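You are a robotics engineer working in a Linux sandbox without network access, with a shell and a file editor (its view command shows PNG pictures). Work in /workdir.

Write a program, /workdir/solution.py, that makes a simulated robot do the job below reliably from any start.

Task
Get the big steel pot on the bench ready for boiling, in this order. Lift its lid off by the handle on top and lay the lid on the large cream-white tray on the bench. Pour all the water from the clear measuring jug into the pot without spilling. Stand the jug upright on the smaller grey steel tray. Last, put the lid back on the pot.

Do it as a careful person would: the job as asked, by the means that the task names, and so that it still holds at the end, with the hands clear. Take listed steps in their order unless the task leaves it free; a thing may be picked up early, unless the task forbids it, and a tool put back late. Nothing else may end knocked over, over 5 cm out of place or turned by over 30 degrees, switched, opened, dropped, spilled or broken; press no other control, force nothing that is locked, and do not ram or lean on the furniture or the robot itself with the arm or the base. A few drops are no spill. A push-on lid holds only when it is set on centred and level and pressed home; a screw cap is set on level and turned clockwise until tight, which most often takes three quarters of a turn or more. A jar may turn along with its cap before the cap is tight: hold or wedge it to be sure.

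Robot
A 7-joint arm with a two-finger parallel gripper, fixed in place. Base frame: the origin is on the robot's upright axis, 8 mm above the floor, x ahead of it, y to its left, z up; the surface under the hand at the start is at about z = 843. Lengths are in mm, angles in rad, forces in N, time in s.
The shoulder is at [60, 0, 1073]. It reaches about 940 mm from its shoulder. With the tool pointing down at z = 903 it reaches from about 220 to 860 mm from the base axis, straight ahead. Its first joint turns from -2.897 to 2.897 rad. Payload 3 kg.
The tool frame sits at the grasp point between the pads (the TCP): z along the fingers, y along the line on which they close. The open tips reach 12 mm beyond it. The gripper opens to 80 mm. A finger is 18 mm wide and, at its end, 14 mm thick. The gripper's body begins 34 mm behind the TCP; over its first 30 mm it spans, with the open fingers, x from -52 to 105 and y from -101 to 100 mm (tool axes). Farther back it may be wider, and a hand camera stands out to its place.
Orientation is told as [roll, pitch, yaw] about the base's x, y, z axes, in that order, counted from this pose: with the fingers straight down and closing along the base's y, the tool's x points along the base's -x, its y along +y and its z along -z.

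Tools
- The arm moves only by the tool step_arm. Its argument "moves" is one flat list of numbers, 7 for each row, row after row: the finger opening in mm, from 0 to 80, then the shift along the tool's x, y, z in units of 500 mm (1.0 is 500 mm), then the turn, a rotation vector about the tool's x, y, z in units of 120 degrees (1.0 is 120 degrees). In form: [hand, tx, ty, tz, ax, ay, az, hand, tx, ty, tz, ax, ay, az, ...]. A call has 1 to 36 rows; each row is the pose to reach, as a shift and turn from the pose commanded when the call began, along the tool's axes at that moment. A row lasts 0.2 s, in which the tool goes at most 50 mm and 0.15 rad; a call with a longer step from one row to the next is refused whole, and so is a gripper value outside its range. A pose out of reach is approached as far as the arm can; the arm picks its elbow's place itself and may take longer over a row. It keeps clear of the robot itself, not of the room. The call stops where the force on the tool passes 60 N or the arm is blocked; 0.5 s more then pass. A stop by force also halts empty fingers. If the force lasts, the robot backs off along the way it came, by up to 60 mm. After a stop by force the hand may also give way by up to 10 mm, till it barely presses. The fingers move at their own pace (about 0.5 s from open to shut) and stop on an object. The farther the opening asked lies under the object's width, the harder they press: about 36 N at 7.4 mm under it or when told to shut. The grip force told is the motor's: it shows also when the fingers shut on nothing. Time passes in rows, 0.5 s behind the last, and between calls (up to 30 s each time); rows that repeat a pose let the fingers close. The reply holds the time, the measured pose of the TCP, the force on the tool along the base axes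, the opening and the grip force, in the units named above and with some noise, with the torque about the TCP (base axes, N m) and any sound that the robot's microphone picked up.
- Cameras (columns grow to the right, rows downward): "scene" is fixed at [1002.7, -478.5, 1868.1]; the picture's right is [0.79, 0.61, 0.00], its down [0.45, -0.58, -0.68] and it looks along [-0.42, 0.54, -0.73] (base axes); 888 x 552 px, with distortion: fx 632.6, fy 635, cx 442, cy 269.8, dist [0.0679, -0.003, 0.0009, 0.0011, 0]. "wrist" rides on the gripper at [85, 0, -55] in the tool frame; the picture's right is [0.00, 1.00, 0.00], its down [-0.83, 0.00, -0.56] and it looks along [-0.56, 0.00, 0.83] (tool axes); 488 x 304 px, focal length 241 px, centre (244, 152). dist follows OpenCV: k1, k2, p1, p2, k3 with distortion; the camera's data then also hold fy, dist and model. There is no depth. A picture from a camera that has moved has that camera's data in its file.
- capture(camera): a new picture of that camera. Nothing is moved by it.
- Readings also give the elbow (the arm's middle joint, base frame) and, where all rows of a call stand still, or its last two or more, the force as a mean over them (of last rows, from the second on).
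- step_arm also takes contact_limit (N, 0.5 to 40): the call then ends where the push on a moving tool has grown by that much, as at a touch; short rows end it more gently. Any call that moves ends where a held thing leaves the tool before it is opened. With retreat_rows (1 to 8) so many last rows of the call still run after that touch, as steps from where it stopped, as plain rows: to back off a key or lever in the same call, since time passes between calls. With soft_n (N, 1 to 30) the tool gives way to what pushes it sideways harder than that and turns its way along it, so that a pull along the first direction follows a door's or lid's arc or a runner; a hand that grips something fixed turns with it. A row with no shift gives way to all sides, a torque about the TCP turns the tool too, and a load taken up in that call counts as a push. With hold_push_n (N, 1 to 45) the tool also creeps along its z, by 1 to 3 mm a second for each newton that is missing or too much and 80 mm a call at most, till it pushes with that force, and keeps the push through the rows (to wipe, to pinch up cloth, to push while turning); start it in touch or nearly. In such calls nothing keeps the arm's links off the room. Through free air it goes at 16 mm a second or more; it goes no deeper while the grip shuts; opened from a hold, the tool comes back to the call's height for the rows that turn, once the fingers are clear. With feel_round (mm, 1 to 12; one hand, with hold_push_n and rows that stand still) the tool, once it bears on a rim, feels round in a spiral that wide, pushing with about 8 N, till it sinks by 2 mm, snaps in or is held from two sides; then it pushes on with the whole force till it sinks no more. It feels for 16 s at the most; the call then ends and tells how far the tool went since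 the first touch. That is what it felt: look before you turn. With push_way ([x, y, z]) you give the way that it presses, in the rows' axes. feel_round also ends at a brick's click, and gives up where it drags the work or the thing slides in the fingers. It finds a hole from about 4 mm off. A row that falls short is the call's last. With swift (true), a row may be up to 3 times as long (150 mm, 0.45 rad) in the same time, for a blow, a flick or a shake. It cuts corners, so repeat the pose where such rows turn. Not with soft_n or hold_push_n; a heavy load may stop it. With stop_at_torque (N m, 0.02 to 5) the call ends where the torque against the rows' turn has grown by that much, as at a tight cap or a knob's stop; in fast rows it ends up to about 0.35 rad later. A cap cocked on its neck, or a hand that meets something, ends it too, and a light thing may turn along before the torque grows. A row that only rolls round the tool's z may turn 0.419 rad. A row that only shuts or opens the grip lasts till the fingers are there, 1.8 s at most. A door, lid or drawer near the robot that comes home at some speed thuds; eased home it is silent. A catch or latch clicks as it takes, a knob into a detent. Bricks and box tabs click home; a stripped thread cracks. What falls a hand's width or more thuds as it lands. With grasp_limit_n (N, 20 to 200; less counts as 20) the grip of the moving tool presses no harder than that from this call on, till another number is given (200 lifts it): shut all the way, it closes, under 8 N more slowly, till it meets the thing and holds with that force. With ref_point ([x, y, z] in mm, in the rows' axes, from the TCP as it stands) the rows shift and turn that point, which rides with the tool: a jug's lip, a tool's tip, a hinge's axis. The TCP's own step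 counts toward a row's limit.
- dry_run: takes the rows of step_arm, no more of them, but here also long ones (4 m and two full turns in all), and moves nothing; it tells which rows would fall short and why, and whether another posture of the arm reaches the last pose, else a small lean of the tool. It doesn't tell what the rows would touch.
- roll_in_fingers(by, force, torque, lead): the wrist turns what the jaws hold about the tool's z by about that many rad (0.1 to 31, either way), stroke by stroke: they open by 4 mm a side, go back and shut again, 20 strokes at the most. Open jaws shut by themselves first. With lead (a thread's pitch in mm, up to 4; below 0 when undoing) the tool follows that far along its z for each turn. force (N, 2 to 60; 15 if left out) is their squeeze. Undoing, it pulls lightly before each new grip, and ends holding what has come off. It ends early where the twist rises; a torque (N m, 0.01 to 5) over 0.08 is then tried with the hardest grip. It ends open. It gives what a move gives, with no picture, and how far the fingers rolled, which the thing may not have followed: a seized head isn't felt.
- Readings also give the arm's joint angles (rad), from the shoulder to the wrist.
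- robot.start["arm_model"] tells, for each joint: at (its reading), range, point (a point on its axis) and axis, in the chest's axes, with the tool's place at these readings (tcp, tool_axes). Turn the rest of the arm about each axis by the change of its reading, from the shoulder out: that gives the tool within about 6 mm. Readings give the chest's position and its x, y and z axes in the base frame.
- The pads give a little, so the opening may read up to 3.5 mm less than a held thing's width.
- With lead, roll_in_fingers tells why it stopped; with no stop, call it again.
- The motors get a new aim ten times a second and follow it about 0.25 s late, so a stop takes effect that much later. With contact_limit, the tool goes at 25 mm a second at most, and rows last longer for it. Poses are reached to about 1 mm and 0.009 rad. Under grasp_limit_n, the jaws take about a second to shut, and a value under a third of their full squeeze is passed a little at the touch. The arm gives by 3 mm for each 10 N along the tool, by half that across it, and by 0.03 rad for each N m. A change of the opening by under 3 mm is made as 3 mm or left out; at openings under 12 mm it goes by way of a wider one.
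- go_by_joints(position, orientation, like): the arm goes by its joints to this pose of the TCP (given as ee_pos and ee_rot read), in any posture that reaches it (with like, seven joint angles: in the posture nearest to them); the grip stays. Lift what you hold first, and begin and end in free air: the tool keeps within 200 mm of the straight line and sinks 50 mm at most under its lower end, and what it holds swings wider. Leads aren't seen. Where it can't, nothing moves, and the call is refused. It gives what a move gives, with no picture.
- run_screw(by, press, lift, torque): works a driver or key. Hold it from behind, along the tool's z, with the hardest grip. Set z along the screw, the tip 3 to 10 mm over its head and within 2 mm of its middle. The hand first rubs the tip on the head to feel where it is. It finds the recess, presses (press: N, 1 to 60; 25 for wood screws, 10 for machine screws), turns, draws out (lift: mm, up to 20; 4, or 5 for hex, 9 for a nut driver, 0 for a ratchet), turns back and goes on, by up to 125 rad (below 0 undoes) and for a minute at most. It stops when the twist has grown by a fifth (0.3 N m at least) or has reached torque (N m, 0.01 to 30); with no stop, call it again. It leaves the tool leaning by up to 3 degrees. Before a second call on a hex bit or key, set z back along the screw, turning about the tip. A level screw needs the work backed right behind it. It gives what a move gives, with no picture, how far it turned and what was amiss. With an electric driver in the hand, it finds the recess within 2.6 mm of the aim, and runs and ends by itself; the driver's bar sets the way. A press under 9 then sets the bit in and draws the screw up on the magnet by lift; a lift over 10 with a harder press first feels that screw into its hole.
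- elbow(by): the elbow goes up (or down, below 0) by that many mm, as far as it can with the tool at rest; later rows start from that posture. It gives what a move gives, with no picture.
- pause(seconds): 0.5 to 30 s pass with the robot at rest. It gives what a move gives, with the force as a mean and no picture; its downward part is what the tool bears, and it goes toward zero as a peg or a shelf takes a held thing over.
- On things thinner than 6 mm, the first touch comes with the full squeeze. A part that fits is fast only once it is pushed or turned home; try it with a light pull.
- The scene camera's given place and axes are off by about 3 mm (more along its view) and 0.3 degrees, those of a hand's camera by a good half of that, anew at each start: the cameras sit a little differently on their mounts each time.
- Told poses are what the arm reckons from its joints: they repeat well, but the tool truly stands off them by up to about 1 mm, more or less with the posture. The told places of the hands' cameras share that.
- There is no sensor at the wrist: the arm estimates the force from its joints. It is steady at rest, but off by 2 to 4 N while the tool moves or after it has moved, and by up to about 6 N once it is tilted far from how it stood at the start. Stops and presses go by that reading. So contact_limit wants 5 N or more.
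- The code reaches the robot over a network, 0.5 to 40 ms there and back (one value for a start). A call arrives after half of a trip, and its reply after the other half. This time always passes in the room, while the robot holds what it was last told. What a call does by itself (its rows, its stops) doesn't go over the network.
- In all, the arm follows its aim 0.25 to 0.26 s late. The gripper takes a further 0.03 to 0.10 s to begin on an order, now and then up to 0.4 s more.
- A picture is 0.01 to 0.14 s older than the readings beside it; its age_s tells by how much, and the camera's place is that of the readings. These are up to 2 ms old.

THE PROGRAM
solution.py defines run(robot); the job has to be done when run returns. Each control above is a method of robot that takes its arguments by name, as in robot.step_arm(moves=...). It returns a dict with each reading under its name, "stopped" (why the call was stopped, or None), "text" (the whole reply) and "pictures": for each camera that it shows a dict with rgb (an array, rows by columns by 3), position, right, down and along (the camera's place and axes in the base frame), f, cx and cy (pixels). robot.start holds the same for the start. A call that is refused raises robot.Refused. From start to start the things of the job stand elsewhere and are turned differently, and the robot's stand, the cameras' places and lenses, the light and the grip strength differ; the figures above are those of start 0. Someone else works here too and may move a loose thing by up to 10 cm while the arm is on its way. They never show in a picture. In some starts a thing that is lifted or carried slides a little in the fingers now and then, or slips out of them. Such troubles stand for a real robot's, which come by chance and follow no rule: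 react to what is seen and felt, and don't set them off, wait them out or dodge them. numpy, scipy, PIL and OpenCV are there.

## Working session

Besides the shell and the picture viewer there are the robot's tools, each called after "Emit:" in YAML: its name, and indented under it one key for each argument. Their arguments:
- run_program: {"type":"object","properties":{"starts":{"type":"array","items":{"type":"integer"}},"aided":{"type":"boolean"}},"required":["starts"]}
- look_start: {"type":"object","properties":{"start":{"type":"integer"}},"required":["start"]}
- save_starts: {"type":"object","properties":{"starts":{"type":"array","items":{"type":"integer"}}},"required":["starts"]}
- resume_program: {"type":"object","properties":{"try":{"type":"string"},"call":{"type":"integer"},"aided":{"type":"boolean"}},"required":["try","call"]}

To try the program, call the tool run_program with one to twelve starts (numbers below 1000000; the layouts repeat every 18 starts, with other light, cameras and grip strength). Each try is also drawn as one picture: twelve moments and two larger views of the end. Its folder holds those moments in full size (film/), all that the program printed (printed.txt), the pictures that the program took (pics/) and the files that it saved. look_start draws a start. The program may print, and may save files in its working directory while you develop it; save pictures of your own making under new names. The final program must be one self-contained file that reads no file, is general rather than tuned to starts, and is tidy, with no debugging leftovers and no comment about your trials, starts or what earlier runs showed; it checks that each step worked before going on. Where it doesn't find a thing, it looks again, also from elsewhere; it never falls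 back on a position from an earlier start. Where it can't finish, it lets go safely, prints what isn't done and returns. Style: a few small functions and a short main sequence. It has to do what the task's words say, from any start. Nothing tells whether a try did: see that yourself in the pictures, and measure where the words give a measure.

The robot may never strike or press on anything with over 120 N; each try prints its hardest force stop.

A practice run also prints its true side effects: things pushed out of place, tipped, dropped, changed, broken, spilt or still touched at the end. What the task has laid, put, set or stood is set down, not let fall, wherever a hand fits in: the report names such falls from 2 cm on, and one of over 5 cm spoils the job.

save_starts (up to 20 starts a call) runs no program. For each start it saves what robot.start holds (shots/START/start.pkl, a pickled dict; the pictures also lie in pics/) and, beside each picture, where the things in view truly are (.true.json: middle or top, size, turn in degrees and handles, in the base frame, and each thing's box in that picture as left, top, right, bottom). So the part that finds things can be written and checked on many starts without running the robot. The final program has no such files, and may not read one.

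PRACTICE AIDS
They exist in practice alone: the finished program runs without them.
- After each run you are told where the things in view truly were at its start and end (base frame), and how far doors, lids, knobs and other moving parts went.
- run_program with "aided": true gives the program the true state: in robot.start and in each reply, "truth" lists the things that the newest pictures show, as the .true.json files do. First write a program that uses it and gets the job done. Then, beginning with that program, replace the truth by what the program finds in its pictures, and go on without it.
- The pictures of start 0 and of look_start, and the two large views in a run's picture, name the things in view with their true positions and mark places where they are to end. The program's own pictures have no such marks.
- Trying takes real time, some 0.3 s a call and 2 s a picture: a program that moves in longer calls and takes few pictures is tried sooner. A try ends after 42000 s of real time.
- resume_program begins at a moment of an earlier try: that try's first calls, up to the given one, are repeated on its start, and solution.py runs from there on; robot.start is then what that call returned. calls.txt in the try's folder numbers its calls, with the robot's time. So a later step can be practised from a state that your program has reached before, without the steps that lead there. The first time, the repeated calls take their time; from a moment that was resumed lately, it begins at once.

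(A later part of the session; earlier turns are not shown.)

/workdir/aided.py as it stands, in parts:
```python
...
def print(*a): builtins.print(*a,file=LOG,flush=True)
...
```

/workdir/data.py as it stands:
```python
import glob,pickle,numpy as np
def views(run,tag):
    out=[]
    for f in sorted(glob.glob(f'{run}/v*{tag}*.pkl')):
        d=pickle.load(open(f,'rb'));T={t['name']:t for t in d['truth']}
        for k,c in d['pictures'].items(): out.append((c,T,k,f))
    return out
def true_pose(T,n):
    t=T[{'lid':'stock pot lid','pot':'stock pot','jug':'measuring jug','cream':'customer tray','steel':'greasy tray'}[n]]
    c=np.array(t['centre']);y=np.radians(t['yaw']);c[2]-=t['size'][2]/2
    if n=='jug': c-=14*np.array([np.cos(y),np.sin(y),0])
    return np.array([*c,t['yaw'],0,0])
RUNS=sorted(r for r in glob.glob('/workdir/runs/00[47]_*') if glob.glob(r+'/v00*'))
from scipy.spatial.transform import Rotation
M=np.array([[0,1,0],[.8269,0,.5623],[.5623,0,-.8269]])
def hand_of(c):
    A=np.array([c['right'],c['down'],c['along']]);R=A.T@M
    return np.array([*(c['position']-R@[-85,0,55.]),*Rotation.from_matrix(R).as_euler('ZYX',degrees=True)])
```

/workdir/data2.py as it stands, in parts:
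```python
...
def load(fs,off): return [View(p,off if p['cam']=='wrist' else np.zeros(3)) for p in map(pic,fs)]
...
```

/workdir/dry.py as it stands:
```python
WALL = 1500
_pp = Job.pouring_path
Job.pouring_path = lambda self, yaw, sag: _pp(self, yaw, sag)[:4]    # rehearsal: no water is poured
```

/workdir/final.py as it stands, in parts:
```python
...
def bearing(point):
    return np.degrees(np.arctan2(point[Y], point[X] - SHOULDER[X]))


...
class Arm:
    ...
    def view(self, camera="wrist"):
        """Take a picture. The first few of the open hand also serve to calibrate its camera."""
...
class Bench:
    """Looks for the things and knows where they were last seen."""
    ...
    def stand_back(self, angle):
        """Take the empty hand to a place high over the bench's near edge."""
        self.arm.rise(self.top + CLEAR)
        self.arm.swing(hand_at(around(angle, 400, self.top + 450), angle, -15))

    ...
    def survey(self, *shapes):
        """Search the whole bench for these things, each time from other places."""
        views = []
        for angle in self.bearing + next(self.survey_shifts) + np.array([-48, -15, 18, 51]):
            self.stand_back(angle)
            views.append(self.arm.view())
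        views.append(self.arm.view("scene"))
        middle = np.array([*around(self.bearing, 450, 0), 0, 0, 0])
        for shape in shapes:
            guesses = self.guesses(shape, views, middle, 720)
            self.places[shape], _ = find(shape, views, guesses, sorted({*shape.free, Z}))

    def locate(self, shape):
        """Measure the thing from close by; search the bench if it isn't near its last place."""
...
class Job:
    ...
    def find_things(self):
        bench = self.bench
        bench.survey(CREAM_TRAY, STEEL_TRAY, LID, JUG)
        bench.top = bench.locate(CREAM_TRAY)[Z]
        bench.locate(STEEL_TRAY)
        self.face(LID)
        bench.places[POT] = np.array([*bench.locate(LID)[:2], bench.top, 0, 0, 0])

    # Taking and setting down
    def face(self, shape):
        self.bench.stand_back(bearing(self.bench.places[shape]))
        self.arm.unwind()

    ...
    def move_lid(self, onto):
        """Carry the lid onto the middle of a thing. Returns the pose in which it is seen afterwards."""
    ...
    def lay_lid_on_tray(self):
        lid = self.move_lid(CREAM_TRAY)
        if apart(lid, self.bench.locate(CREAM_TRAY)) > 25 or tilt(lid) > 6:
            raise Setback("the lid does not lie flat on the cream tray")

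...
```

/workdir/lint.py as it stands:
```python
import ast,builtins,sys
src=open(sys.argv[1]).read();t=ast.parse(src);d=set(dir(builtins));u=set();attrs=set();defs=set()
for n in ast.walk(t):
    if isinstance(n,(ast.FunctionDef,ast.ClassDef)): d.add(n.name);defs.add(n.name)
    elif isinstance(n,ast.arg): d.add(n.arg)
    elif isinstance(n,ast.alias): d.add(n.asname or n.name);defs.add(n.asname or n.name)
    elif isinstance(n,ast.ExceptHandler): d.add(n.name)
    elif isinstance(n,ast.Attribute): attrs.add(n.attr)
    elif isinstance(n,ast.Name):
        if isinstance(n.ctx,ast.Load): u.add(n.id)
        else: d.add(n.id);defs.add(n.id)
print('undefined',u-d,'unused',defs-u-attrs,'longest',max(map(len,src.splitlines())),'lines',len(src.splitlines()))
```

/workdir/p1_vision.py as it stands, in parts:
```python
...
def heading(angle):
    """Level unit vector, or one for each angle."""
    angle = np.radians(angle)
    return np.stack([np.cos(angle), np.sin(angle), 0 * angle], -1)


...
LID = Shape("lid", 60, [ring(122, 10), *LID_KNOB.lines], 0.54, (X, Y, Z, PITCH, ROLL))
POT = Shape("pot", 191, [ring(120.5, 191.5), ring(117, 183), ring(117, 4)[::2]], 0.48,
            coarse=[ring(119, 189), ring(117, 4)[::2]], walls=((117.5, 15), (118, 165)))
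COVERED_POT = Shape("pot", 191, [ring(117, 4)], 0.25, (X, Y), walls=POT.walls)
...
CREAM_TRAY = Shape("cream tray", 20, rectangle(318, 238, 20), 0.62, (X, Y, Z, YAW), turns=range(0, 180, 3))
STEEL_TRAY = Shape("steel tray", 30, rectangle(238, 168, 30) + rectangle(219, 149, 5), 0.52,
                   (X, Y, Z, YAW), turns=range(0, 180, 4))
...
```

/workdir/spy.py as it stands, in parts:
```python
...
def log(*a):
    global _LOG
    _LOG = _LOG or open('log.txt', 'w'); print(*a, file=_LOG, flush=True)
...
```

Emit:
run_program:
  starts: [101,106,121]
  aided: true

```text
start 101: the program ran to its end; ended at 234 s after 109 calls; force stops 0; side effects: none; picture: runs/013_start101/film.png
truly, at the start (base frame, mm): stock pot lid middle [576.0, 415.0, 1072.0], turned -49.0 degrees; customer tray middle [230.0, 479.0, 861.0], turned 56.0 degrees; measuring jug middle [412.0, 143.0, 923.0], turned 130.0 degrees; stock pot middle [654.0, 395.0, 947.0], turned -153.0 degrees; greasy tray middle [797.0, -53.0, 866.0], turned -149.0 degrees
truly, at the end (base frame, mm): stock pot lid middle [653.0, 395.0, 1065.0], turned -54.0 degrees; customer tray middle [230.0, 479.0, 861.0], turned 56.0 degrees; measuring jug middle [785.0, -50.0, 927.0], turned 176.0 degrees; stock pot middle [654.0, 395.0, 947.0], turned -153.0 degrees; greasy tray middle [797.0, -53.0, 866.0], turned -149.0 degrees
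truly, parts that move: film wrapper power switch turns from 0 (shut) to 90 (open) degrees: 0 at the start, 0 to 0 on the way, 0 at the end; packing bench drawer one slides from 0 (shut) to 288 (open) mm: 0 at the start, 0 to 0 on the way, 0 at the end; packing bench drawer two slides from 0 (shut) to 288 (open) mm: 0 at the start, 0 to 0 on the way, 0 at the end; utensil steriliser door turns from 0 (shut) to 105 (open) degrees: 0 at the start, 0 to 0 on the way, 0 at the end
Done.
time 234.1 wall 420

start 106: the program ran to its end; ended at 230 s after 110 calls; force stops 0; side effects: none; picture: runs/013_start106/film.png
truly, at the start (base frame, mm): stock pot lid middle [529.0, 353.0, 1062.0], turned -45.0 degrees; customer tray middle [215.0, 427.0, 851.0], turned 138.0 degrees; measuring jug middle [498.0, -23.0, 913.0], turned -117.0 degrees; stock pot middle [622.0, 366.0, 936.0], turned -124.0 degrees; greasy tray middle [731.0, -143.0, 856.0], turned -142.0 degrees
truly, at the end (base frame, mm): stock pot lid middle [622.0, 365.0, 1055.0], turned -49.0 degrees; customer tray middle [215.0, 427.0, 851.0], turned 138.0 degrees; measuring jug middle [720.0, -140.0, 917.0], turned 168.0 degrees; stock pot middle [622.0, 366.0, 936.0], turned -124.0 degrees; greasy tray middle [731.0, -143.0, 856.0], turned -142.0 degrees
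truly, parts that move: film wrapper power switch turns from 0 (shut) to 90 (open) degrees: 0 at the start, 0 to 0 on the way, 0 at the end; packing bench drawer one slides from 0 (shut) to 288 (open) mm: 0 at the start, 0 to 0 on the way, 0 at the end; packing bench drawer two slides from 0 (shut) to 288 (open) mm: 0 at the start, 0 to 0 on the way, 0 at the end; utensil steriliser door turns from 0 (shut) to 105 (open) degrees: 0 at the start, 0 to 0 on the way, 0 at the end
Done.
time 230.3 wall 419

start 121: the program ran to its end; ended at 267 s after 125 calls; force stops 0; side effects: none; picture: runs/013_start121/film.png
truly, at the start (base frame, mm): stock pot lid middle [471.0, 531.0, 1071.0], turned -38.0 degrees; customer tray middle [144.0, 554.0, 860.0], turned 151.0 degrees; measuring jug middle [449.0, 210.0, 922.0], turned -4.0 degrees; stock pot middle [559.0, 462.0, 946.0], turned 52.0 degrees; greasy tray middle [737.0, 61.0, 865.0], turned 153.0 degrees
truly, at the end (base frame, mm): stock pot lid middle [559.0, 462.0, 1064.0], turned -48.0 degrees; customer tray middle [144.0, 554.0, 860.0], turned 151.0 degrees; measuring jug middle [728.0, 60.0, 926.0], turned 170.0 degrees; stock pot middle [559.0, 462.0, 946.0], turned 52.0 degrees; greasy tray middle [737.0, 61.0, 865.0], turned 153.0 degrees
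truly, parts that move: film wrapper power switch turns from 0 (shut) to 90 (open) degrees: 0 at the start, 0 to 0 on the way, 0 at the end; packing bench drawer two slides from 0 (shut) to 288 (open) mm: 0 at the start, 0 to 0 on the way, 0 at the end; packing bench drawer one slides from 0 (shut) to 288 (open) mm: 0 at the start, 0 to 0 on the way, 0 at the end; utensil steriliser door turns from 0 (shut) to 105 (open) degrees: 0 at the start, 0 to 0 on the way, 0 at the end
Setback: the hand fell short of its aim
Setback: the hand fell short of its aim
Done.
time 266.5 wall 475
```

```bash
cd /workdir; grep -E "^ c" $(ls -d runs/*_start101 | tail -1)/log.txt | awk 'NR%5==0{printf "%s %s %s | ", $1,$3,$4}'
```

```text
c10 t22.8 w44 | c19 t46.0 w79 | c29 t63.4 w105 | c35 t77.5 w134 | c41 t87.5 w149 | c50 t104.2 w177 | c60 t123.4 w211 | c67 t144.2 w256 | c74 t157.9 w290 | c80 t166.8 w307 | c88 t185.9 w337 | c97 t205.6 w369 | c103 t222.4 w402 | 
```

```bash
cd /workdir; grep -E "^ c|RET" runs/013_start121/log.txt | sed -E 's/ F \[[^]]*\]//; s/ w[0-9]+//; s/ +/ /g' | cut -c1-130 | awk '/RET attempt ..lay/{p=1} p' | head -42
```

```text
RET attempt ['lay_lid_on_tray'] True 
 c64 step t127.8 [304.3, 316.6, 1301.5] [-0.1 15.3 52.1] gap 79.5 q [ 0.6 -0.3 0.2 1.7 0. 1.9 -0.1] 
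 c65 step t130.5 [343.4, 508.6, 1136.6] [ -0.1 -10.3 10.3] gap 79.5 q [ 0.6 0. 0.5 1.9 -0.2 1.1 1. ] 
 c67 step t134.7 [481.8, 401.4, 1136.5] [ -0.1 -10.6 94.3] gap 79.5 q [ 0.5 0. 0.3 1.9 0.2 1.1 -1. ] 
 c69 step t136.4 [546.2, 328.2, 1134.2] [ 0.2 -11.2 84.6] gap 79.5 q [ 0.4 0. 0.2 1.9 0.2 1.1 -1. ] 
 c71 step t140.5 [424.8, 460.7, 1133.5] [ -0.1 -11.5 1.2] gap 79.5 q [ 0.6 0. 0.4 1.9 -0.2 1.1 1. ] 
 c73 step t143.4 [387.9, 221.7, 1144.9] [ 0. 12. -12.8] gap 79.5 q [ 0.5 -0.4 0.1 2.3 0.2 1.4 0.7] 
 c75 step t147.6 [420.6, 165.8, 1145.2] [ 0.3 12.1 71.1] gap 79.5 q [ 0.6 -0.4 -0.1 2.3 -0.2 1.4 -0.7] 
 c77 step t152.0 [501.8, 206.4, 1096.9] [ 0.1 11.8 -2.9] gap 79.5 q [ 0.5 -0.1 -0. 2.1 0.1 1.3 0.4] 
 c79 step t158.4 [500.4, 206.4, 986.3] [ 0.1 11.8 -2.9] gap 79.5 q [ 0.4 0. -0. 2.2 0.1 1.1 0.4] 
 c80 step t159.8 [501.1, 207.3, 986.9] [ 0.2 11.7 -3. ] gap 22.0 q [ 0.4 0. -0. 2.2 0.1 1.1 0.4] 
 c81 step t167.3 [501.1, 207.3, 1211.8] [ 0. 12. -2.9] gap 21.8 q [ 0.4 -0.1 -0. 1.8 0.1 1.6 0.5] 
 c82 step t174.4 [338.4, 391.2, 1211.3] [ -0.2 12.2 112.6] gap 21.8 q [ 0.8 -0.2 0.2 1.9 -0.1 1.5 -1. ] 
RET carry_jug ['', '', ''] 2 1
 c84 step t176.8 [410.2, 490.6, 1231.2] [ 0. -10.7 112.9] gap 21.8 q [ 0.8 0.1 0.1 1.6 0.2 1.4 -1.1] 
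RET has_moved ['pot', ''] False 
 c86 step t180.4 [418.0, 493.9, 1233.1] [ 0.3 -14.3 113. ] gap 21.8 q [ 0.8 0.1 0.1 1.6 0.2 1.4 -1.1] 
 c87 step t181.3 [409.9, 490.0, 1231.4] [ -0.4 -11.3 112.7] gap 21.8 q [ 0.8 0.1 0.1 1.6 0.2 1.4 -1.1] 
 c88 step t182.9 [338.0, 392.3, 1211.7] [ -0.1 12.3 112.5] gap 21.8 q [ 0.8 -0.2 0.2 1.9 -0.1 1.6 -0.9] 
RET attempt ['pour'] True 
 c89 step t188.2 [608.7, 47.9, 1212.9] [ 0. 12. 169.9] gap 21.8 q [ 0.5 -0.2 -0.4 1.9 -0.1 1.2 -2.8] 
RET carry_jug ['', '', ''] 2 1
 c91 step t190.0 [675.1, 70.7, 1070.8] [ 0.1 13.9 170.4] gap 21.8 q [ 0.5 0.1 -0.4 2. -0. 0.8 -2.8] 
RET has_moved ['steel tray', ''] False 
 c93 step t191.6 [675.1, 71.7, 1015.9] [ 0.2 14.2 170. ] gap 21.8 q [ 0.6 0.2 -0.5 2.1 0. 0.7 -2.8] 
 c94 step t194.1 [675.5, 70.7, 989.7] [ 0.1 14.2 170. ] gap 21.8 q [ 0.6 0.2 -0.4 2.1 0. 0.6 -2.9] stopped in row 10: the force on
 c95 step t195.4 [675.8, 70.6, 989.9] [ 0.1 14. 170. ] gap 80.0 q [ 0.6 0.2 -0.4 2.1 0. 0.6 -2.9] 
 c96 step t196.7 [674.7, 70.0, 1130.1] [ 0.1 14.1 170. ] gap 80.0 q [ 0.6 0.1 -0.4 1.9 -0.1 0.9 -2.8] 
 c97 step t202.7 [637.9, -50.3, 1130.0] [ -0.1 -11.7 46.7] gap 80.0 q [ 0.4 -0. -0.6 2. 0.2 1.1 -1. ] 
 c99 step t206.8 [620.2, 150.6, 1130.9] [ 0.1 -11.5 -36.7] gap 80.0 q [ 0.6 -0. -0.2 2. -0.2 1.1 1. ] 
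RET attempt ['stand_jug_on_tray'] True 
 c101 step t211.6 [353.9, 272.2, 1300.9] [ 0. 15.1 42.7] gap 80.0 q [ 1. -0.3 -0.2 1.7 -0. 1.9 0. ] 
 c102 step t214.4 [425.6, 461.5, 1133.7] [ 0.1 -11.3 0.7] gap 80.0 q [ 0.9 0. -0. 1.9 -0.2 1.1 1. ] 
 c104 step t218.6 [547.6, 328.7, 1134.3] [ -0.1 -11.4 84.9] gap 80.0 q [ 0.7 0. -0.2 1.9 0.2 1.1 -1. ] 
 c106 step t222.7 [195.8, 476.1, 1130.5] [ 0.1 3.7 123. ] gap 80.0 q [ 1.1 -0.2 0.1 2.1 -0. 1.3 -0.8] 
 c108 step t226.8 [73.7, 495.0, 1130.1] [-0.1 3.6 39.5] gap 80.0 q [ 1.1 -0.2 0.4 2.1 0.1 1.3 0.8] 
 c110 step t232.3 [164.4, 531.6, 980.1] [ 0.1 -24.9 130.8] gap 80.0 q [ 1.2 0. 0.2 2.4 0.6 0.6 -1.5] 
 c112 step t236.5 [145.2, 554.9, 916.5] [ 0.1 -24.9 130.8] gap 80.0 q [ 1.3 0.2 0.1 2.3 0.8 0.5 -1.5] 
 c113 step t237.9 [145.4, 555.0, 916.6] [ 0.1 -24.9 131.3] gap 40.5 q [ 1.3 0.2 0.1 2.3 0.8 0.5 -1.6] 
 c114 step t245.0 [146.1, 554.0, 1129.9] [ 0.1 -24.8 131.3] gap 40.5 q [ 1.2 -0.1 0.1 2.1 0.5 0.9 -1.2] 
 c115 step t250.3 [558.5, 460.3, 1128.6] [ 0.5 -24.9 42.6] gap 40.5 q [ 1. 0.2 -0.2 1.9 0.1 0.7 -0. ] 
RET has_moved ['pot', ''] False 
```

```bash
cd /workdir; grep -E "^ c|RET|MOVED" runs/013_start121/log.txt | sed -E 's/ F \[[^]]*\]//; s/ w[0-9]+//; s/ +/ /g' | cut -c1-130 | sed -n 14,32p; grep -E "FIND lid 2" runs/013_start121/log.txt | head -5 | cut -c1-140; python3 - <<'E'
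import pickle
d=pickle.load(open('/workdir/shots/0/start.pkl','rb'));m=d['arm_model'];print(str(m)[:1300])
E
```

```text
 c23 step t39.1 [13.9, 397.5, 1300.7] [ 0.1 15. 96.5] gap 80.0 q [ 2.4 -0.3 -0.5 1.7 -0.1 2. 0.2] 
 c26 step t51.7 [59.4, 483.5, 1130.3] [ 0. 3.6 39.3] gap 80.0 q [ 2.1 -0.2 -0.5 2.1 -0.1 1.3 1. ] 
 c28 step t55.9 [209.6, 459.7, 1129.6] [ 0.1 3.4 122.7] gap 80.0 q [ 2.2 -0.3 -0.9 2.1 -0.3 1.3 -0.6] 
 c30 step t62.8 [596.2, -97.6, 1131.2] [ -0.3 -11.8 47.3] gap 80.0 q [ 1.3 -0.7 -1.3 2. -0.5 1.2 -0.6] 
 c32 step t67.0 [570.0, 189.5, 1132.4] [ 0.2 -11.7 -37. ] gap 80.0 q [ 1.2 -0.2 -0.8 2.1 -0.3 1.1 1.2] 
 c34 step t72.0 [305.5, 316.7, 1300.3] [ 0.1 14.8 51.8] gap 80.0 q [ 1.7 -0.3 -0.6 1.7 -0.1 2. 0.2] 
 c35 go_b t74.0 [305.1, 316.8, 1299.8] [ 0.2 14.6 51.9] gap 80.0 q [ 0.9 -0.3 0. 1.7 0. 1.9 0. ] 
 c36 step t76.8 [345.4, 508.3, 1260.9] [ -0.3 -10.2 10.2] gap 80.0 q [ 0.9 0. 0.2 1.6 -0.1 1.4 0.9] 
 c38 step t81.0 [483.2, 400.7, 1261.3] [ -0.2 -10.6 94. ] gap 80.0 q [ 0.7 0. 0. 1.6 0.1 1.4 -0.9] 
RET attempt ['find_things'] True 
 c40 step t82.5 [481.0, 402.0, 1262.3] [ 0.2 -10.3 94.4] gap 80.0 q [ 0.7 0. 0. 1.6 0.1 1.4 -0.9] 
 c42 step t86.7 [343.5, 507.5, 1262.3] [ -0.1 -10.4 10.3] gap 80.0 q [ 0.9 0. 0.3 1.6 -0.1 1.4 0.9] 
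 c44 step t90.0 [453.3, 507.1, 1159.6] [ -0.3 -24.9 52. ] gap 80.0 q [ 0.8 0. 0.2 2. -0. 0.7 0. ] 
 c46 step t94.2 [470.7, 531.7, 1095.5] [ -0.3 -24.9 51.9] gap 80.0 q [ 0.8 0.2 0.2 1.9 -0.1 0.6 0. ] 
 c47 step t95.9 [470.8, 531.7, 1095.4] [ -0.1 -24.9 51.9] gap 40.5 q [ 0.8 0.2 0.2 1.9 -0.1 0.6 0. ] 
 c48 step t97.8 [470.8, 531.7, 1130.5] [ -0.2 -24.9 51.9] gap 40.5 q [ 0.8 0.1 0.2 1.9 -0. 0.7 0. ] 
 c49 step t102.7 [145.2, 553.9, 1130.8] [ -0.1 -25.1 131.3] gap 40.5 q [ 1. -0.1 0.3 2.1 0.5 0.9 -1.2] 
RET has_moved ['cream tray', ''] False 
 c51 step t106.0 [144.8, 554.7, 942.7] [ 0. -25.2 131.2] gap 40.5 q [ 1.1 0.2 0.3 2.3 0.7 0.5 -1.5] 
FIND lid 2 views [ 471.3  530.9 1042.2    0.    -0.1   -0.5] 0.81 c39 pic17 err 0.3 1.2 truetilt 0.0
FIND lid 2 views [ 471.2  531.2 1042.     0.     0.    -0.4] 0.84 c43 pic19 err 0.3 1.0 truetilt 0.0
FIND lid 2 views [145.4 554.2 863.    0.   -0.5   0.8] 0.75 c59 pic23 err 0.6 0.0 truetilt 0.0
FIND lid 2 views [145.5 554.2 862.7   0.   -0.4   0.6] 0.77 c109 pic42 err 0.6 -0.3 truetilt 0.0
FIND lid 2 views [ 559.6  462.2 1035.     0.     0.     0. ] 0.80 c124 pic46 err 0.7 1.0 truetilt 0.0
{'at': [0.51505, -0.34121, 0.07173, 1.75266, 0.02461, 1.7298, 0.58626], 'range': [[-2.86234, 2.86234], [-1.72788, 1.72788], [-2.86234, 2.86234], [0.10472, 3.03687], [-2.86234, 2.86234], [-0.57596, 3.12414], [-3.64774, 2.07694]], 'point': [[60.0, 0.0, 0.0], [60.0, 0.0, 0.0], [-32.0, -52.1, 297.8], [32.6, -8.7, 325.3], [336.5, 195.6, 467.4], [336.5, 195.6, 467.4], [409.7, 244.3, 360.3]], 'axis': [[0.0, 0.0, 1.0], [-0.4926, 0.8703, 0.0], [-0.2912, -0.1648, 0.9424], [-0.55, 0.8348, -0.024], [0.8225, 0.5464, 0.1578], [-0.5534, 0.8329, 0.0004], [-0.0006, 0.0001, -1.0]], 'slides': [False, False, False, False, False, False, False], 'tcp': [409.6, 244.3, 260.3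], 'tool_axes': [[-1.0, -0.0001, 0.0006], [-0.0001, 1.0, 0.0001], [-0.0006, 0.0001, -1.0]]}
```

```bash
cd /workdir; grep -E "^ c|RET|MOVED" runs/013_start121/log.txt | sed -E 's/ F \[[^]]*\]//; s/ w[0-9]+//; s/ +/ /g' | cut -c1-130 | sed -n 1,13p; python3 - <<'E'
import json,numpy as np,pickle
from data import hand_of
np.set_printoptions(precision=1,suppress=True)
print(hand_of({k:np.array(v) for k,v in json.load(open('runs/013_start121/pics/000_wrist.json')).items()}))
for s in list(range(0,20,2))+[100,101,102]:
    d=pickle.load(open(f'shots/{s}/start.pkl','rb'));print(s,np.array(d['ee_pos']),np.degrees(d['ee_rot']),np.array(d['joint angles']))
E
```

```text
 c1 step t3.4 [454.3, 65.8, 1299.9] [-0.2 14.7 9.5] gap 80.0 q [ 0.6 -0.3 -0.4 1.7 -0.1 1.9 0.1] 
 c3 step t6.0 [355.0, 271.1, 1301.2] [ 0.2 15.1 42.4] gap 80.0 q [ 0.8 -0.3 -0.1 1.7 -0. 1.9 0. ] 
 c5 step t8.5 [160.0, 386.1, 1300.9] [-0.2 15. 75.5] gap 80.0 q [ 1.1 -0.3 0.2 1.7 0. 1.9 -0. ] 
 c7 step t12.2 [-29.1, 390.2, 1300.4] [ 0.3 14.9 103.1] gap 80.0 q [ 2.5 -0.3 -0.6 1.7 -0.1 2. 0.2] 
 c8 step t13.1 [-28.9, 389.8, 1301.1] [ 0.4 14.9 103. ] gap 80.0 q [ 2.5 -0.3 -0.6 1.7 -0.1 2. 0.2] 
 c9 step t18.1 [432.5, 146.8, 1300.5] [ 0.2 14.8 21.7] gap 80.0 q [ 1.8 -0.6 -0.9 1.7 -0.4 2. 0.5] 
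 c11 step t20.5 [292.2, 325.9, 1299.2] [-0.1 15. 54.4] gap 80.0 q [ 2.1 -0.5 -0.8 1.7 -0.3 2. 0.3] 
 c13 step t22.9 [77.4, 400.5, 1299.9] [-0.1 15.1 87.4] gap 80.0 q [ 2.3 -0.3 -0.6 1.7 -0.1 2. 0.2] 
 c15 step t24.7 [-27.6, 388.7, 1300.9] [ -0.1 15. 102.6] gap 80.0 q [ 2.5 -0.3 -0.5 1.7 -0.1 2. 0.2] 
 c16 step t25.7 [-27.4, 388.8, 1300.9] [ -0.1 15. 102.5] gap 80.0 q [ 2.5 -0.3 -0.5 1.7 -0.1 2. 0.2] 
 c17 step t31.8 [460.5, -15.8, 1297.9] [ 0.2 15. -2.1] gap 80.0 q [ 1.5 -0.7 -0.9 1.7 -0.5 2.1 0.6] 
 c19 step t34.2 [405.0, 203.9, 1299.3] [-0.1 15.4 30.4] gap 80.0 q [ 1.8 -0.6 -0.9 1.7 -0.3 2. 0.4] 
 c21 step t36.7 [239.6, 357.6, 1300.5] [-0.2 14.7 63.2] gap 80.0 q [ 2.1 -0.4 -0.8 1.7 -0.2 2. 0.3] 
[ 350.6  367.6 1331.7   -0.     0.    -0.1]
0 [ 409.4  244.5 1333.5] [0. 0. 0.] [ 0.5 -0.3  0.1  1.8  0.   1.7  0.6]
2 [ 374.1   13.5 1399. ] [-0.1  0.   0.1] [ 0.  -0.6  0.   1.7  0.   2.   0. ]
4 [ 404.1  368.4 1346. ] [0.1 0.  0. ] [ 0.8 -0.1  0.   1.4  0.   1.8  0.8]
6 [ 485.1   12.7 1377. ] [0. 0. 0.] [ 0.  -0.3  0.   1.6  0.   1.8  0. ]
8 [ 122.9  414.9 1403. ] [0.  0.1 0. ] [ 1.3 -0.3  0.1  1.5  0.   1.9  1.4]
10 [ 421.3  143.1 1386.8] [ 0.1 -0.1  0. ] [ 0.2 -0.4  0.1  1.6  0.   1.9  0.3]
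12 [ 270.   319.6 1329.9] [ 0.   0.1 -0.2] [ 0.8 -0.5  0.1  1.9  0.   1.7  0.9]
14 [ 257.5  319.9 1417.6] [0. 0. 0.] [ 0.9 -0.4  0.1  1.5  0.   2.   1. ]
16 [ 310.2  372.3 1392.7] [ 0.   0.1 -0.1] [ 0.9 -0.2  0.1  1.4  0.   1.9  1. ]
18 [ 271.3  390.5 1344.6] [0. 0. 0.] [ 1.  -0.3  0.1  1.7  0.   1.8  1.1]
100 [ 505.   144.  1380.2] [0.  0.  0.1] [ 0.3 -0.1  0.   1.4  0.   1.9  0.3]
101 [ 485.2  -12.8 1406.6] [0. 0. 0.] [ 0.  -0.2 -0.   1.4 -0.   1.9 -0. ]
102 [ 527.7  168.6 1352.6] [0. 0. 0.] [ 0.3 -0.1  0.1  1.4  0.   1.8  0.3]
```

```bash
cd /workdir && python3 - <<'E'
s=open('p2_job.py').read()
def rep(a,b):
    global s
    assert s.count(a)==1,(s.count(a),a)
    s=s.replace(a,b)
rep('''            self.stand_back(angle)
            views.append(self.arm.view())''','''            with suppress(Setback):     # a view from short of the planned place serves as well
                self.stand_back(np.clip(angle, -85, 85))
            views.append(self.arm.view())''')
rep('''        self.face(LID)
        bench.places[POT] = np.array([*bench.locate(LID)[:2], bench.top, 0, 0, 0])
''','''        bench.places[POT] = np.array([*bench.places[LID][:2], bench.top, 0, 0, 0])
''')
rep('''        lid = self.move_lid(CREAM_TRAY)
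''','''        self.face(LID)
        lid = self.move_lid(CREAM_TRAY)
''')
open('p2_job.py','w').write(s)
E
cat > chaos.py <<'E'
_rng = np.random.default_rng(); _count = {}
_loc = Bench.locate
def _locate(self, shape):
    pose = _loc(self, shape); n = _count[shape] = _count.get(shape, 0) + 1
    key = (shape.name, 'low' if pose[Z] < self.top + 100 else 'high', 'late' if _count.get('jug done') else 'early')
    skip = key in _count or shape is COVERED_POT or key in (('lid', 'low', 'early'), ('lid', 'high', 'late'))
    _count[key] = 1
    if not skip and _rng.random() < 0.5:
        way = _rng.uniform(0, 360); far = _rng.uniform(25, 100)
        if shape is POT or key[1] == 'high': way = bearing(pose) + _rng.uniform(90, 270)
        if shape is CREAM_TRAY or key[:2] == ('lid', 'low'): way = bearing(pose) + _rng.uniform(-80, 40)
        if shape is STEEL_TRAY: way = bearing(pose) + _rng.uniform(90, 270)
        if key == ('pot', 'low', 'late') and _rng.random() < 0.5: far = _rng.uniform(6, 15)
        pose[:3] += far * heading(way); log('CHAOS', key, round(far))
    return pose
Bench.locate = _locate
_cover = Job.cover_pot
def cover_pot(self): _count['jug done'] = 1; _cover(self)
Job.cover_pot = cover_pot
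WALL = 3000
E
cat p1_vision.py p2_job.py > final.py; python3 lint.py final.py; cat final.py spy.py dry.py chaos.py > solution.py; python3 lint.py solution.py
```

```text
undefined set() unused {'run', '__init__', '_'} longest 107 lines 715
undefined set() unused {'_', '__getattr__', '__init__'} longest 252 lines 792
```

Emit:
run_program:
  starts: [201,202,205,206,210,213,217,219]
  aided: true

```text
start 201: the program ran to its end; ended at 219 s after 115 calls; force stops 0; side effects: none; picture: runs/014_start201/film.png
truly, at the start (base frame, mm): stock pot lid middle [549.0, 355.0, 1071.0], turned -47.0 degrees; customer tray middle [200.0, 389.0, 859.0], turned -172.0 degrees; measuring jug middle [627.0, -45.0, 922.0], turned 55.0 degrees; stock pot middle [629.0, 271.0, 945.0], turned 43.0 degrees; greasy tray middle [741.0, -229.0, 864.0], turned 22.0 degrees
truly, at the end (base frame, mm): stock pot lid middle [195.0, 397.0, 892.0], turned 38.0 degrees; customer tray middle [200.0, 389.0, 859.0], turned -172.0 degrees; measuring jug middle [698.0, -205.0, 941.0], turned 144.0 degrees; stock pot middle [629.0, 271.0, 945.0], turned 43.0 degrees; greasy tray middle [741.0, -229.0, 864.0], turned 22.0 degrees; film wrapper power switch middle [-28.0, 538.0, 906.0], turned to 0.0 degrees (shut 0.0, open 90.0)
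truly, parts that move: film wrapper power switch turns from 0 (shut) to 90 (open) degrees: 0 at the start, 0 to 0 on the way, 0 at the end; packing bench drawer one slides from 0 (shut) to 288 (open) mm: 0 at the start, 0 to 0 on the way, 0 at the end; utensil steriliser door turns from 0 (shut) to 105 (open) degrees: 0 at the start, 0 to 0 on the way, 0 at the end; packing bench drawer two slides from 0 (shut) to 288 (open) mm: 0 at the start, 0 to 0 on the way, 0 at the end
Setback: the lid is not seen where it was
Setback: the hand fell short of its aim
Setback: the hand fell short of its aim
Setback: the hand fell short of its aim
Setback: the hand fell short of its aim
Setback: the hand fell short of its aim
Not done: stand the jug on the steel tray; put the lid back on the pot
time 218.9 wall 495

start 202: the program ran to its end; ended at 329 s after 161 calls; force stops 0; side effects: none; picture: runs/014_start202/film.png
truly, at the start (base frame, mm): stock pot lid middle [505.0, 411.0, 1081.0], turned -39.0 degrees; customer tray middle [128.0, 422.0, 869.0], turned 51.0 degrees; measuring jug middle [470.0, 112.0, 932.0], turned -122.0 degrees; stock pot middle [547.0, 381.0, 955.0], turned 148.0 degrees; greasy tray middle [719.0, -24.0, 874.0], turned -80.0 degrees
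truly, at the end (base frame, mm): stock pot lid middle [547.0, 381.0, 1074.0], turned -43.0 degrees; customer tray middle [127.0, 423.0, 869.0], turned 51.0 degrees; measuring jug middle [706.0, -22.0, 936.0], turned 176.0 degrees; stock pot middle [547.0, 381.0, 955.0], turned 148.0 degrees; greasy tray middle [719.0, -24.0, 874.0], turned -80.0 degrees
truly, parts that move: film wrapper power switch turns from 0 (shut) to 90 (open) degrees: 0 at the start, 0 to 0 on the way, 0 at the end; packing bench drawer two slides from 0 (shut) to 288 (open) mm: 0 at the start, 0 to 0 on the way, 0 at the end; packing bench drawer one slides from 0 (shut) to 288 (open) mm: 0 at the start, 0 to 0 on the way, 0 at the end
Setback: the lid is not seen where it was
Setback: the lid is not seen where it was
Setback: stopped in row 6: the held thing left the tool; the commanded pose is now the measured one
Done.
time 329.2 wall 611

start 205: the program ran to its end; ended at 281 s after 126 calls; force stops 0; side effects: none; picture: runs/014_start205/film.png
truly, at the start (base frame, mm): stock pot lid middle [531.0, 376.0, 1067.0], turned -50.0 degrees; customer tray middle [235.0, 422.0, 855.0], turned 32.0 degrees; measuring jug middle [347.0, 155.0, 918.0], turned -171.0 degrees; stock pot middle [630.0, 320.0, 941.0], turned 28.0 degrees; greasy tray middle [745.0, -211.0, 860.0], turned -86.0 degrees
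truly, at the end (base frame, mm): stock pot lid middle [630.0, 320.0, 1060.0], turned -61.0 degrees; customer tray middle [235.0, 422.0, 855.0], turned 32.0 degrees; measuring jug middle [734.0, -207.0, 922.0], turned 168.0 degrees; stock pot middle [630.0, 320.0, 941.0], turned 28.0 degrees; greasy tray middle [745.0, -211.0, 860.0], turned -86.0 degrees
truly, parts that move: film wrapper power switch turns from 0 (shut) to 90 (open) degrees: 0 at the start, 0 to 0 on the way, 0 at the end; packing bench drawer one slides from 0 (shut) to 288 (open) mm: 0 at the start, 0 to 0 on the way, 0 at the end; packing bench drawer two slides from 0 (shut) to 288 (open) mm: 0 at the start, 0 to 0 on the way, 0 at the end; utensil steriliser door turns from 0 (shut) to 105 (open) degrees: 0 at the start, 0 to 0 on the way, 0 at the end
Setback: stopped in row 15: the held thing left the tool; the commanded pose is now the measured one
Done.
time 281.4 wall 532

start 206: the program ran to its end; ended at 319 s after 152 calls; force stops 0; side effects: none; picture: runs/014_start206/film.png
truly, at the start (base frame, mm): stock pot lid middle [493.0, 434.0, 1073.0], turned -42.0 degrees; customer tray middle [122.0, 471.0, 862.0], turned 48.0 degrees; measuring jug middle [413.0, 71.0, 924.0], turned -42.0 degrees; stock pot middle [495.0, 351.0, 948.0], turned -70.0 degrees; greasy tray middle [729.0, -61.0, 867.0], turned 11.0 degrees
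truly, at the end (base frame, mm): stock pot lid middle [496.0, 352.0, 1066.0], turned -48.0 degrees; customer tray middle [122.0, 471.0, 862.0], turned 48.0 degrees; measuring jug middle [721.0, -57.0, 928.0], turned 175.0 degrees; stock pot middle [495.0, 351.0, 948.0], turned -70.0 degrees; greasy tray middle [729.0, -61.0, 867.0], turned 11.0 degrees
truly, parts that move: film wrapper power switch turns from 0 (shut) to 90 (open) degrees: 0 at the start, 0 to 0 on the way, 0 at the end; packing bench drawer two slides from 0 (shut) to 288 (open) mm: 0 at the start, 0 to 0 on the way, 0 at the end; packing bench drawer one slides from 0 (shut) to 288 (open) mm: 0 at the start, 0 to 0 on the way, 0 at the end; utensil steriliser door turns from 0 (shut) to 105 (open) degrees: 0 at the start, 0 to 0 on the way, 0 at the end
Setback: the lid is not seen where it was
Setback: the jug is not seen where it was
Setback: the lid is not seen where it was
Done.
time 318.8 wall 619

start 210: the program ran to its end; ended at 261 s after 124 calls; force stops 0; side effects: none; picture: runs/014_start210/film.png
truly, at the start (base frame, mm): stock pot lid middle [581.0, 414.0, 1080.0], turned -43.0 degrees; customer tray middle [233.0, 419.0, 868.0], turned -42.0 degrees; measuring jug middle [515.0, 82.0, 931.0], turned 63.0 degrees; stock pot middle [666.0, 397.0, 954.0], turned -37.0 degrees; greasy tray middle [758.0, -127.0, 873.0], turned -119.0 degrees
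truly, at the end (base frame, mm): stock pot lid middle [667.0, 396.0, 1073.0], turned -48.0 degrees; customer tray middle [233.0, 419.0, 868.0], turned -42.0 degrees; measuring jug middle [749.0, -121.0, 935.0], turned 155.0 degrees; stock pot middle [666.0, 397.0, 954.0], turned -37.0 degrees; greasy tray middle [758.0, -127.0, 873.0], turned -119.0 degrees
truly, parts that move: film wrapper power switch turns from 0 (shut) to 90 (open) degrees: 0 at the start, 0 to 0 on the way, 0 at the end; packing bench drawer one slides from 0 (shut) to 288 (open) mm: 0 at the start, 0 to 0 on the way, 0 at the end; packing bench drawer two slides from 0 (shut) to 288 (open) mm: 0 at the start, 0 to 0 on the way, 0 at the end; utensil steriliser door turns from 0 (shut) to 105 (open) degrees: 0 at the start, 0 to 0 on the way, 0 at the end
Setback: the lid is not seen where it was
Done.
time 260.9 wall 495

start 213: the program ran to its end; ended at 254 s after 121 calls; force stops 0; side effects: none; picture: runs/014_start213/film.png
truly, at the start (base frame, mm): stock pot lid middle [576.0, 384.0, 1074.0], turned -47.0 degrees; customer tray middle [277.0, 437.0, 862.0], turned 40.0 degrees; measuring jug middle [429.0, 110.0, 925.0], turned -122.0 degrees; stock pot middle [634.0, 331.0, 948.0], turned 120.0 degrees; greasy tray middle [737.0, -136.0, 867.0], turned 109.0 degrees
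truly, at the end (base frame, mm): stock pot lid middle [636.0, 331.0, 1067.0], turned -53.0 degrees; customer tray middle [277.0, 437.0, 862.0], turned 40.0 degrees; measuring jug middle [727.0, -133.0, 929.0], turned 169.0 degrees; stock pot middle [634.0, 331.0, 948.0], turned 120.0 degrees; greasy tray middle [737.0, -136.0, 867.0], turned 109.0 degrees
truly, parts that move: film wrapper power switch turns from 0 (shut) to 90 (open) degrees: 0 at the start, 0 to 0 on the way, 0 at the end; packing bench drawer one slides from 0 (shut) to 288 (open) mm: 0 at the start, 0 to 0 on the way, 0 at the end; packing bench drawer two slides from 0 (shut) to 288 (open) mm: 0 at the start, 0 to 0 on the way, 0 at the end; utensil steriliser door turns from 0 (shut) to 105 (open) degrees: 0 at the start, 0 to 0 on the way, 0 at the end
Setback: the fingers missed the lid's handle
Done.
time 254.0 wall 480

start 217: the program ran to its end; ended at 300 s after 153 calls; force stops 0; side effects: none; picture: runs/014_start217/film.png
truly, at the start (base frame, mm): stock pot lid middle [643.0, -191.0, 1078.0], turned -96.0 degrees; customer tray middle [542.0, 165.0, 867.0], turned -6.0 degrees; measuring jug middle [435.0, -194.0, 929.0], turned 97.0 degrees; stock pot middle [741.0, -194.0, 953.0], turned -15.0 degrees; greasy tray middle [332.0, -568.0, 872.0], turned -126.0 degrees
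truly, at the end (base frame, mm): stock pot lid middle [545.0, 166.0, 900.0], turned -10.0 degrees; customer tray middle [542.0, 165.0, 867.0], turned -6.0 degrees; measuring jug middle [327.0, -495.0, 951.0], turned 119.0 degrees; stock pot middle [741.0, -194.0, 953.0], turned -15.0 degrees; greasy tray middle [332.0, -568.0, 872.0], turned -126.0 degrees; film wrapper power switch middle [409.0, 369.0, 913.0], turned to 0.0 degrees (shut 0.0, open 90.0)
truly, parts that move: film wrapper power switch turns from 0 (shut) to 90 (open) degrees: 0 at the start, 0 to 0 on the way, 0 at the end; packing bench drawer one slides from 0 (shut) to 288 (open) mm: 0 at the start, 0 to 0 on the way, 0 at the end; packing bench drawer two slides from 0 (shut) to 288 (open) mm: 0 at the start, 0 to 0 on the way, 0 at the end
Setback: the lid is not seen where it was
Setback: the jug is not seen where it was
Setback: the jug was not found
Not done: stand the jug on the steel tray; put the lid back on the pot
time 300.2 wall 688

start 219: the program ran to its end; ended at 255 s after 119 calls; force stops 0; side effects: none; picture: runs/014_start219/film.png
truly, at the start (base frame, mm): stock pot lid middle [549.0, 355.0, 1071.0], turned -47.0 degrees; customer tray middle [200.0, 389.0, 859.0], turned -172.0 degrees; measuring jug middle [627.0, -45.0, 922.0], turned 55.0 degrees; stock pot middle [629.0, 271.0, 945.0], turned 43.0 degrees; greasy tray middle [741.0, -229.0, 864.0], turned 22.0 degrees
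truly, at the end (base frame, mm): stock pot lid middle [629.0, 270.0, 1064.0], turned -56.0 degrees; customer tray middle [200.0, 389.0, 859.0], turned -172.0 degrees; measuring jug middle [734.0, -223.0, 926.0], turned 146.0 degrees; stock pot middle [629.0, 271.0, 945.0], turned 43.0 degrees; greasy tray middle [742.0, -229.0, 864.0], turned 22.0 degrees
truly, parts that move: film wrapper power switch turns from 0 (shut) to 90 (open) degrees: 0 at the start, 0 to 0 on the way, 0 at the end; packing bench drawer one slides from 0 (shut) to 288 (open) mm: 0 at the start, 0 to 0 on the way, 0 at the end; packing bench drawer two slides from 0 (shut) to 288 (open) mm: 0 at the start, 0 to 0 on the way, 0 at the end; utensil steriliser door turns from 0 (shut) to 105 (open) degrees: 0 at the start, 0 to 0 on the way, 0 at the end
Setback: the lid is not seen where it was
Done.
time 254.9 wall 490
```

```bash
cd /workdir; for r in runs/014_*; do echo $r; grep -E "CHAOS|has_moved.*True" $r/log.txt | tr -d "'()[]" | tr '\n' ';'; echo; done
```

```text
runs/014_start201
CHAOS cream tray, low, early 53;CHAOS steel tray, low, early 92;CHAOS lid, high, early 68;RET has_moved cream tray,  True ;CHAOS pot, low, early 42;RET has_moved pot,  True ;RET has_moved steel tray,  True ;
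runs/014_start202
CHAOS steel tray, low, early 32;CHAOS lid, high, early 77;CHAOS pot, low, early 99;RET has_moved pot,  True ;RET has_moved steel tray,  True ;CHAOS lid, low, late 73;
runs/014_start205
CHAOS cream tray, low, early 77;CHAOS steel tray, low, early 57;RET has_moved cream tray,  True ;RET has_moved steel tray,  True ;
runs/014_start206
CHAOS cream tray, low, early 45;CHAOS lid, high, early 64;RET has_moved cream tray,  True ;CHAOS jug, low, early 94;CHAOS pot, low, late 99;CHAOS lid, low, late 32;
runs/014_start210
CHAOS pot, low, early 78;RET has_moved pot,  True ;CHAOS lid, low, late 92;
runs/014_start213
CHAOS lid, high, early 80;CHAOS pot, low, early 61;RET has_moved pot,  True ;
runs/014_start217
CHAOS steel tray, low, early 71;CHAOS lid, high, early 99;CHAOS pot, low, early 86;CHAOS jug, low, early 55;
runs/014_start219
CHAOS pot, low, early 44;RET has_moved pot,  True ;CHAOS lid, low, late 37;
```

```bash
cd /workdir; cat > lg.sh <<'E'
sed -E 's/ F \[[^]]*\]//; s/ w[0-9]+//; s/ +/ /g' $1/log.txt | cut -c1-150
E
sh lg.sh runs/014_start201 | awk '/RET attempt ..pour/{p=1} p' | head -24; echo; sh lg.sh runs/014_start217 | grep -E "FIND (pot|steel tray) 1|CHAOS" ; sh lg.sh runs/014_start213 | grep -E "FIND lid 1" | head -2; for s in 202 205; do sh lg.sh runs/014_start$s | grep -A1 -B1 "left the"; done
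```

```text
RET attempt ['pour'] True 
 c83 step t174.0 [585.6, -163.0, 1213.8] [ 0.5 12.3 147.7] gap 21.7 q [ 0. -0.2 -0.3 1.9 -0.1 1.2 -2.8] 
RET carry_jug ['', '', ''] 1 1
 c85 step t175.8 [605.7, -150.4, 1066.1] [ -0.1 12.9 148. ] gap 21.7 q [ 0. -0. -0.3 2.2 -0.1 0.8 -2.8] 
FIND steel tray 1 views [ 701.1 -192.6 846.4 -4.8 0. 0. ] 0.27 c86 pic33 err 54.0 -2.6 truetilt 0.0
FIND steel tray 1 views [ 681.7 -217.4 846.4 132.4 0. 0. ] 0.32 c86 pic33 err 60.4 -2.6 truetilt 0.0
RET has_moved ['steel tray', ''] True 
 c87 step t177.0 [645.5, -157.5, 1067.3] [ 0. 13.1 147.5] gap 21.7 q [ 0. 0.1 -0.3 2.1 -0.1 0.8 -2.8] 
 c88 step t178.3 [644.1, -156.7, 1016.2] [ -0.2 13.4 148. ] gap 21.7 q [ 0. 0.1 -0.3 2.1 -0.1 0.7 -2.8] 
 c89 step t179.3 [644.2, -156.4, 1016.4] [ -0.4 13.4 148. ] gap 21.7 q [ 0. 0.1 -0.3 2.1 -0. 0.7 -2.8] stopped in row 2: the force on the tool changed
MOVED measuring jug [ 9. -21. -11.] 179.3
 c90 step t180.7 [644.2, -157.3, 1016.1] [ -0.1 12.9 148.1] gap 80.2 q [ 0. 0.1 -0.3 2.1 -0. 0.7 -2.8] 
 c91 step t181.8 [644.1, -157.2, 1130.2] [ -0.1 12.8 148.1] gap 80.2 q [ 0. 0. -0.3 2. -0.1 1. -2.8] 
 c92 step t187.7 [569.9, -254.1, 1130.6] [ -0.2 -10. 25.2] gap 80.2 q [-0.1 -0. -0.4 2. 0.1 1.1 -1. ] 
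 c94 step t191.9 [626.5, -69.2, 1129.7] [ 0.2 -10. -58.9] gap 80.2 q [ 0. -0. -0.1 2. -0.2 1.1 1. ] 
FIND jug 2 views [ 717.3 -231.5 850.4 159.7 0. 0. ] 0.19 c95 pic35 err 20.0 -18.1 truetilt 18.0
 c96 step t195.3 [431.4, -150.2, 1301.8] [ 0. 15.2 -22. ] gap 80.2 q [-0. -0.3 -0.3 1.7 -0.1 1.9 0.1] 
 c98 step t197.7 [452.3, 76.6, 1300.3] [-0.1 15.4 11. ] gap 80.2 q [ 0.2 -0.3 -0. 1.7 -0. 1.9 0. ] 
 c100 step t200.1 [348.1, 278.3, 1299.7] [-0.3 14.7 43.9] gap 80.2 q [ 0.5 -0.3 0.2 1.7 0. 1.9 -0.1] 
 c102 step t202.5 [150.1, 388.9, 1300.3] [ 0. 14.7 76.7] gap 80.2 q [ 0.7 -0.3 0.5 1.7 0.1 1.9 -0.1] 
FIND jug 5 views [-206.2 117.3 821.1 59.6 0. 0. ] 0.24 c104 pic40 err 973.4 -47.4 truetilt 18.0
 c105 step t210.4 [-37.8, 334.7, 1244.1] [ 0.1 14.2 89.7] gap 80.2 q [ 2.8 -0.7 -0.7 2.1 -0.2 1.8 0.7] 
 c106 step t211.3 [-37.3, 335.0, 1244.4] [ 0.2 14.2 89.6] gap 80.2 q [ 2.8 -0.7 -0.7 2.1 -0.2 1.8 0.7] 
 c107 step t212.2 [-38.3, 334.8, 1243.6] [ 0.2 14.2 89.6] gap 80.2 q [ 2.8 -0.7 -0.7 2.1 -0.2 1.8 0.7] 

CHAOS ('steel tray', 'low', 'early') 71
CHAOS ('lid', 'high', 'early') 99
CHAOS ('pot', 'low', 'early') 86
CHAOS ('jug', 'low', 'early') 55
FIND pot 1 views [ 740.1 -187.3 857.3 0. 0. 0. ] 0.57 c95 pic38 err 6.7 -0.2 truetilt 0.0
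FIND pot 1 views [ 740.1 -187.2 857.3 0. 0. 0. ] 0.57 c95 pic38 err 6.8 -0.2 truetilt 0.0
FIND steel tray 1 views [ 336.9 -518.6 856.1 68. 0. 0. ] 0.10 c102 pic40 err 49.6 -0.9 truetilt 0.0
FIND steel tray 1 views [ 334. -567.4 856.1 54.2 0. 0. ] 0.51 c102 pic40 err 2.1 -0.9 truetilt 0.0
FIND lid 1 views [ 531.1 311.2 1043.9 0. -0.3 -0.1] 0.27 c24 pic12 err 85.5 -0.1 truetilt 0.0
FIND lid 1 views [ 576.4 383.6 1043.9 0. 0. 0. ] 0.44 c24 pic12 err 0.6 -0.1 truetilt 0.0
 c133 step t267.8 [136.1, 423.7, 927.7] [ -0.1 -20.2 129. ] gap 39.8 q [ 1.5 -0.1 -0.2 2.7 0.6 0.4 -1.4] 
 c134 step t269.3 [136.3, 423.7, 963.3] [ -0.1 -20.2 129. ] gap 0.0 q [ 1.5 -0.2 -0.1 2.7 0.5 0.5 -1.3] stopped in row 6: the held thing left the tool
 c135 step t270.6 [136.2, 423.7, 963.4] [ -0.1 -20.1 129. ] gap 79.6 q [ 1.5 -0.2 -0.1 2.7 0.5 0.5 -1.3] 
 c94 step t203.9 [238.6, 422.6, 912.4] [ 0.2 -24.8 116.8] gap 40.1 q [ 0.7 -0. 0.5 2.6 0.9 0.4 -1.7] 
 c95 step t207.2 [239.2, 422.9, 1003.8] [ 0.1 -24.8 116.8] gap 31.2 q [ 0.7 -0.3 0.5 2.6 0.8 0.7 -1.5] stopped in row 15: the held thing left the tool
 c96 step t209.5 [239.2, 422.8, 1125.7] [ 0.1 -24.8 116.8] gap 0.0 q [ 0.6 -0.5 0.4 2.4 0.7 1. -1.4] 
```

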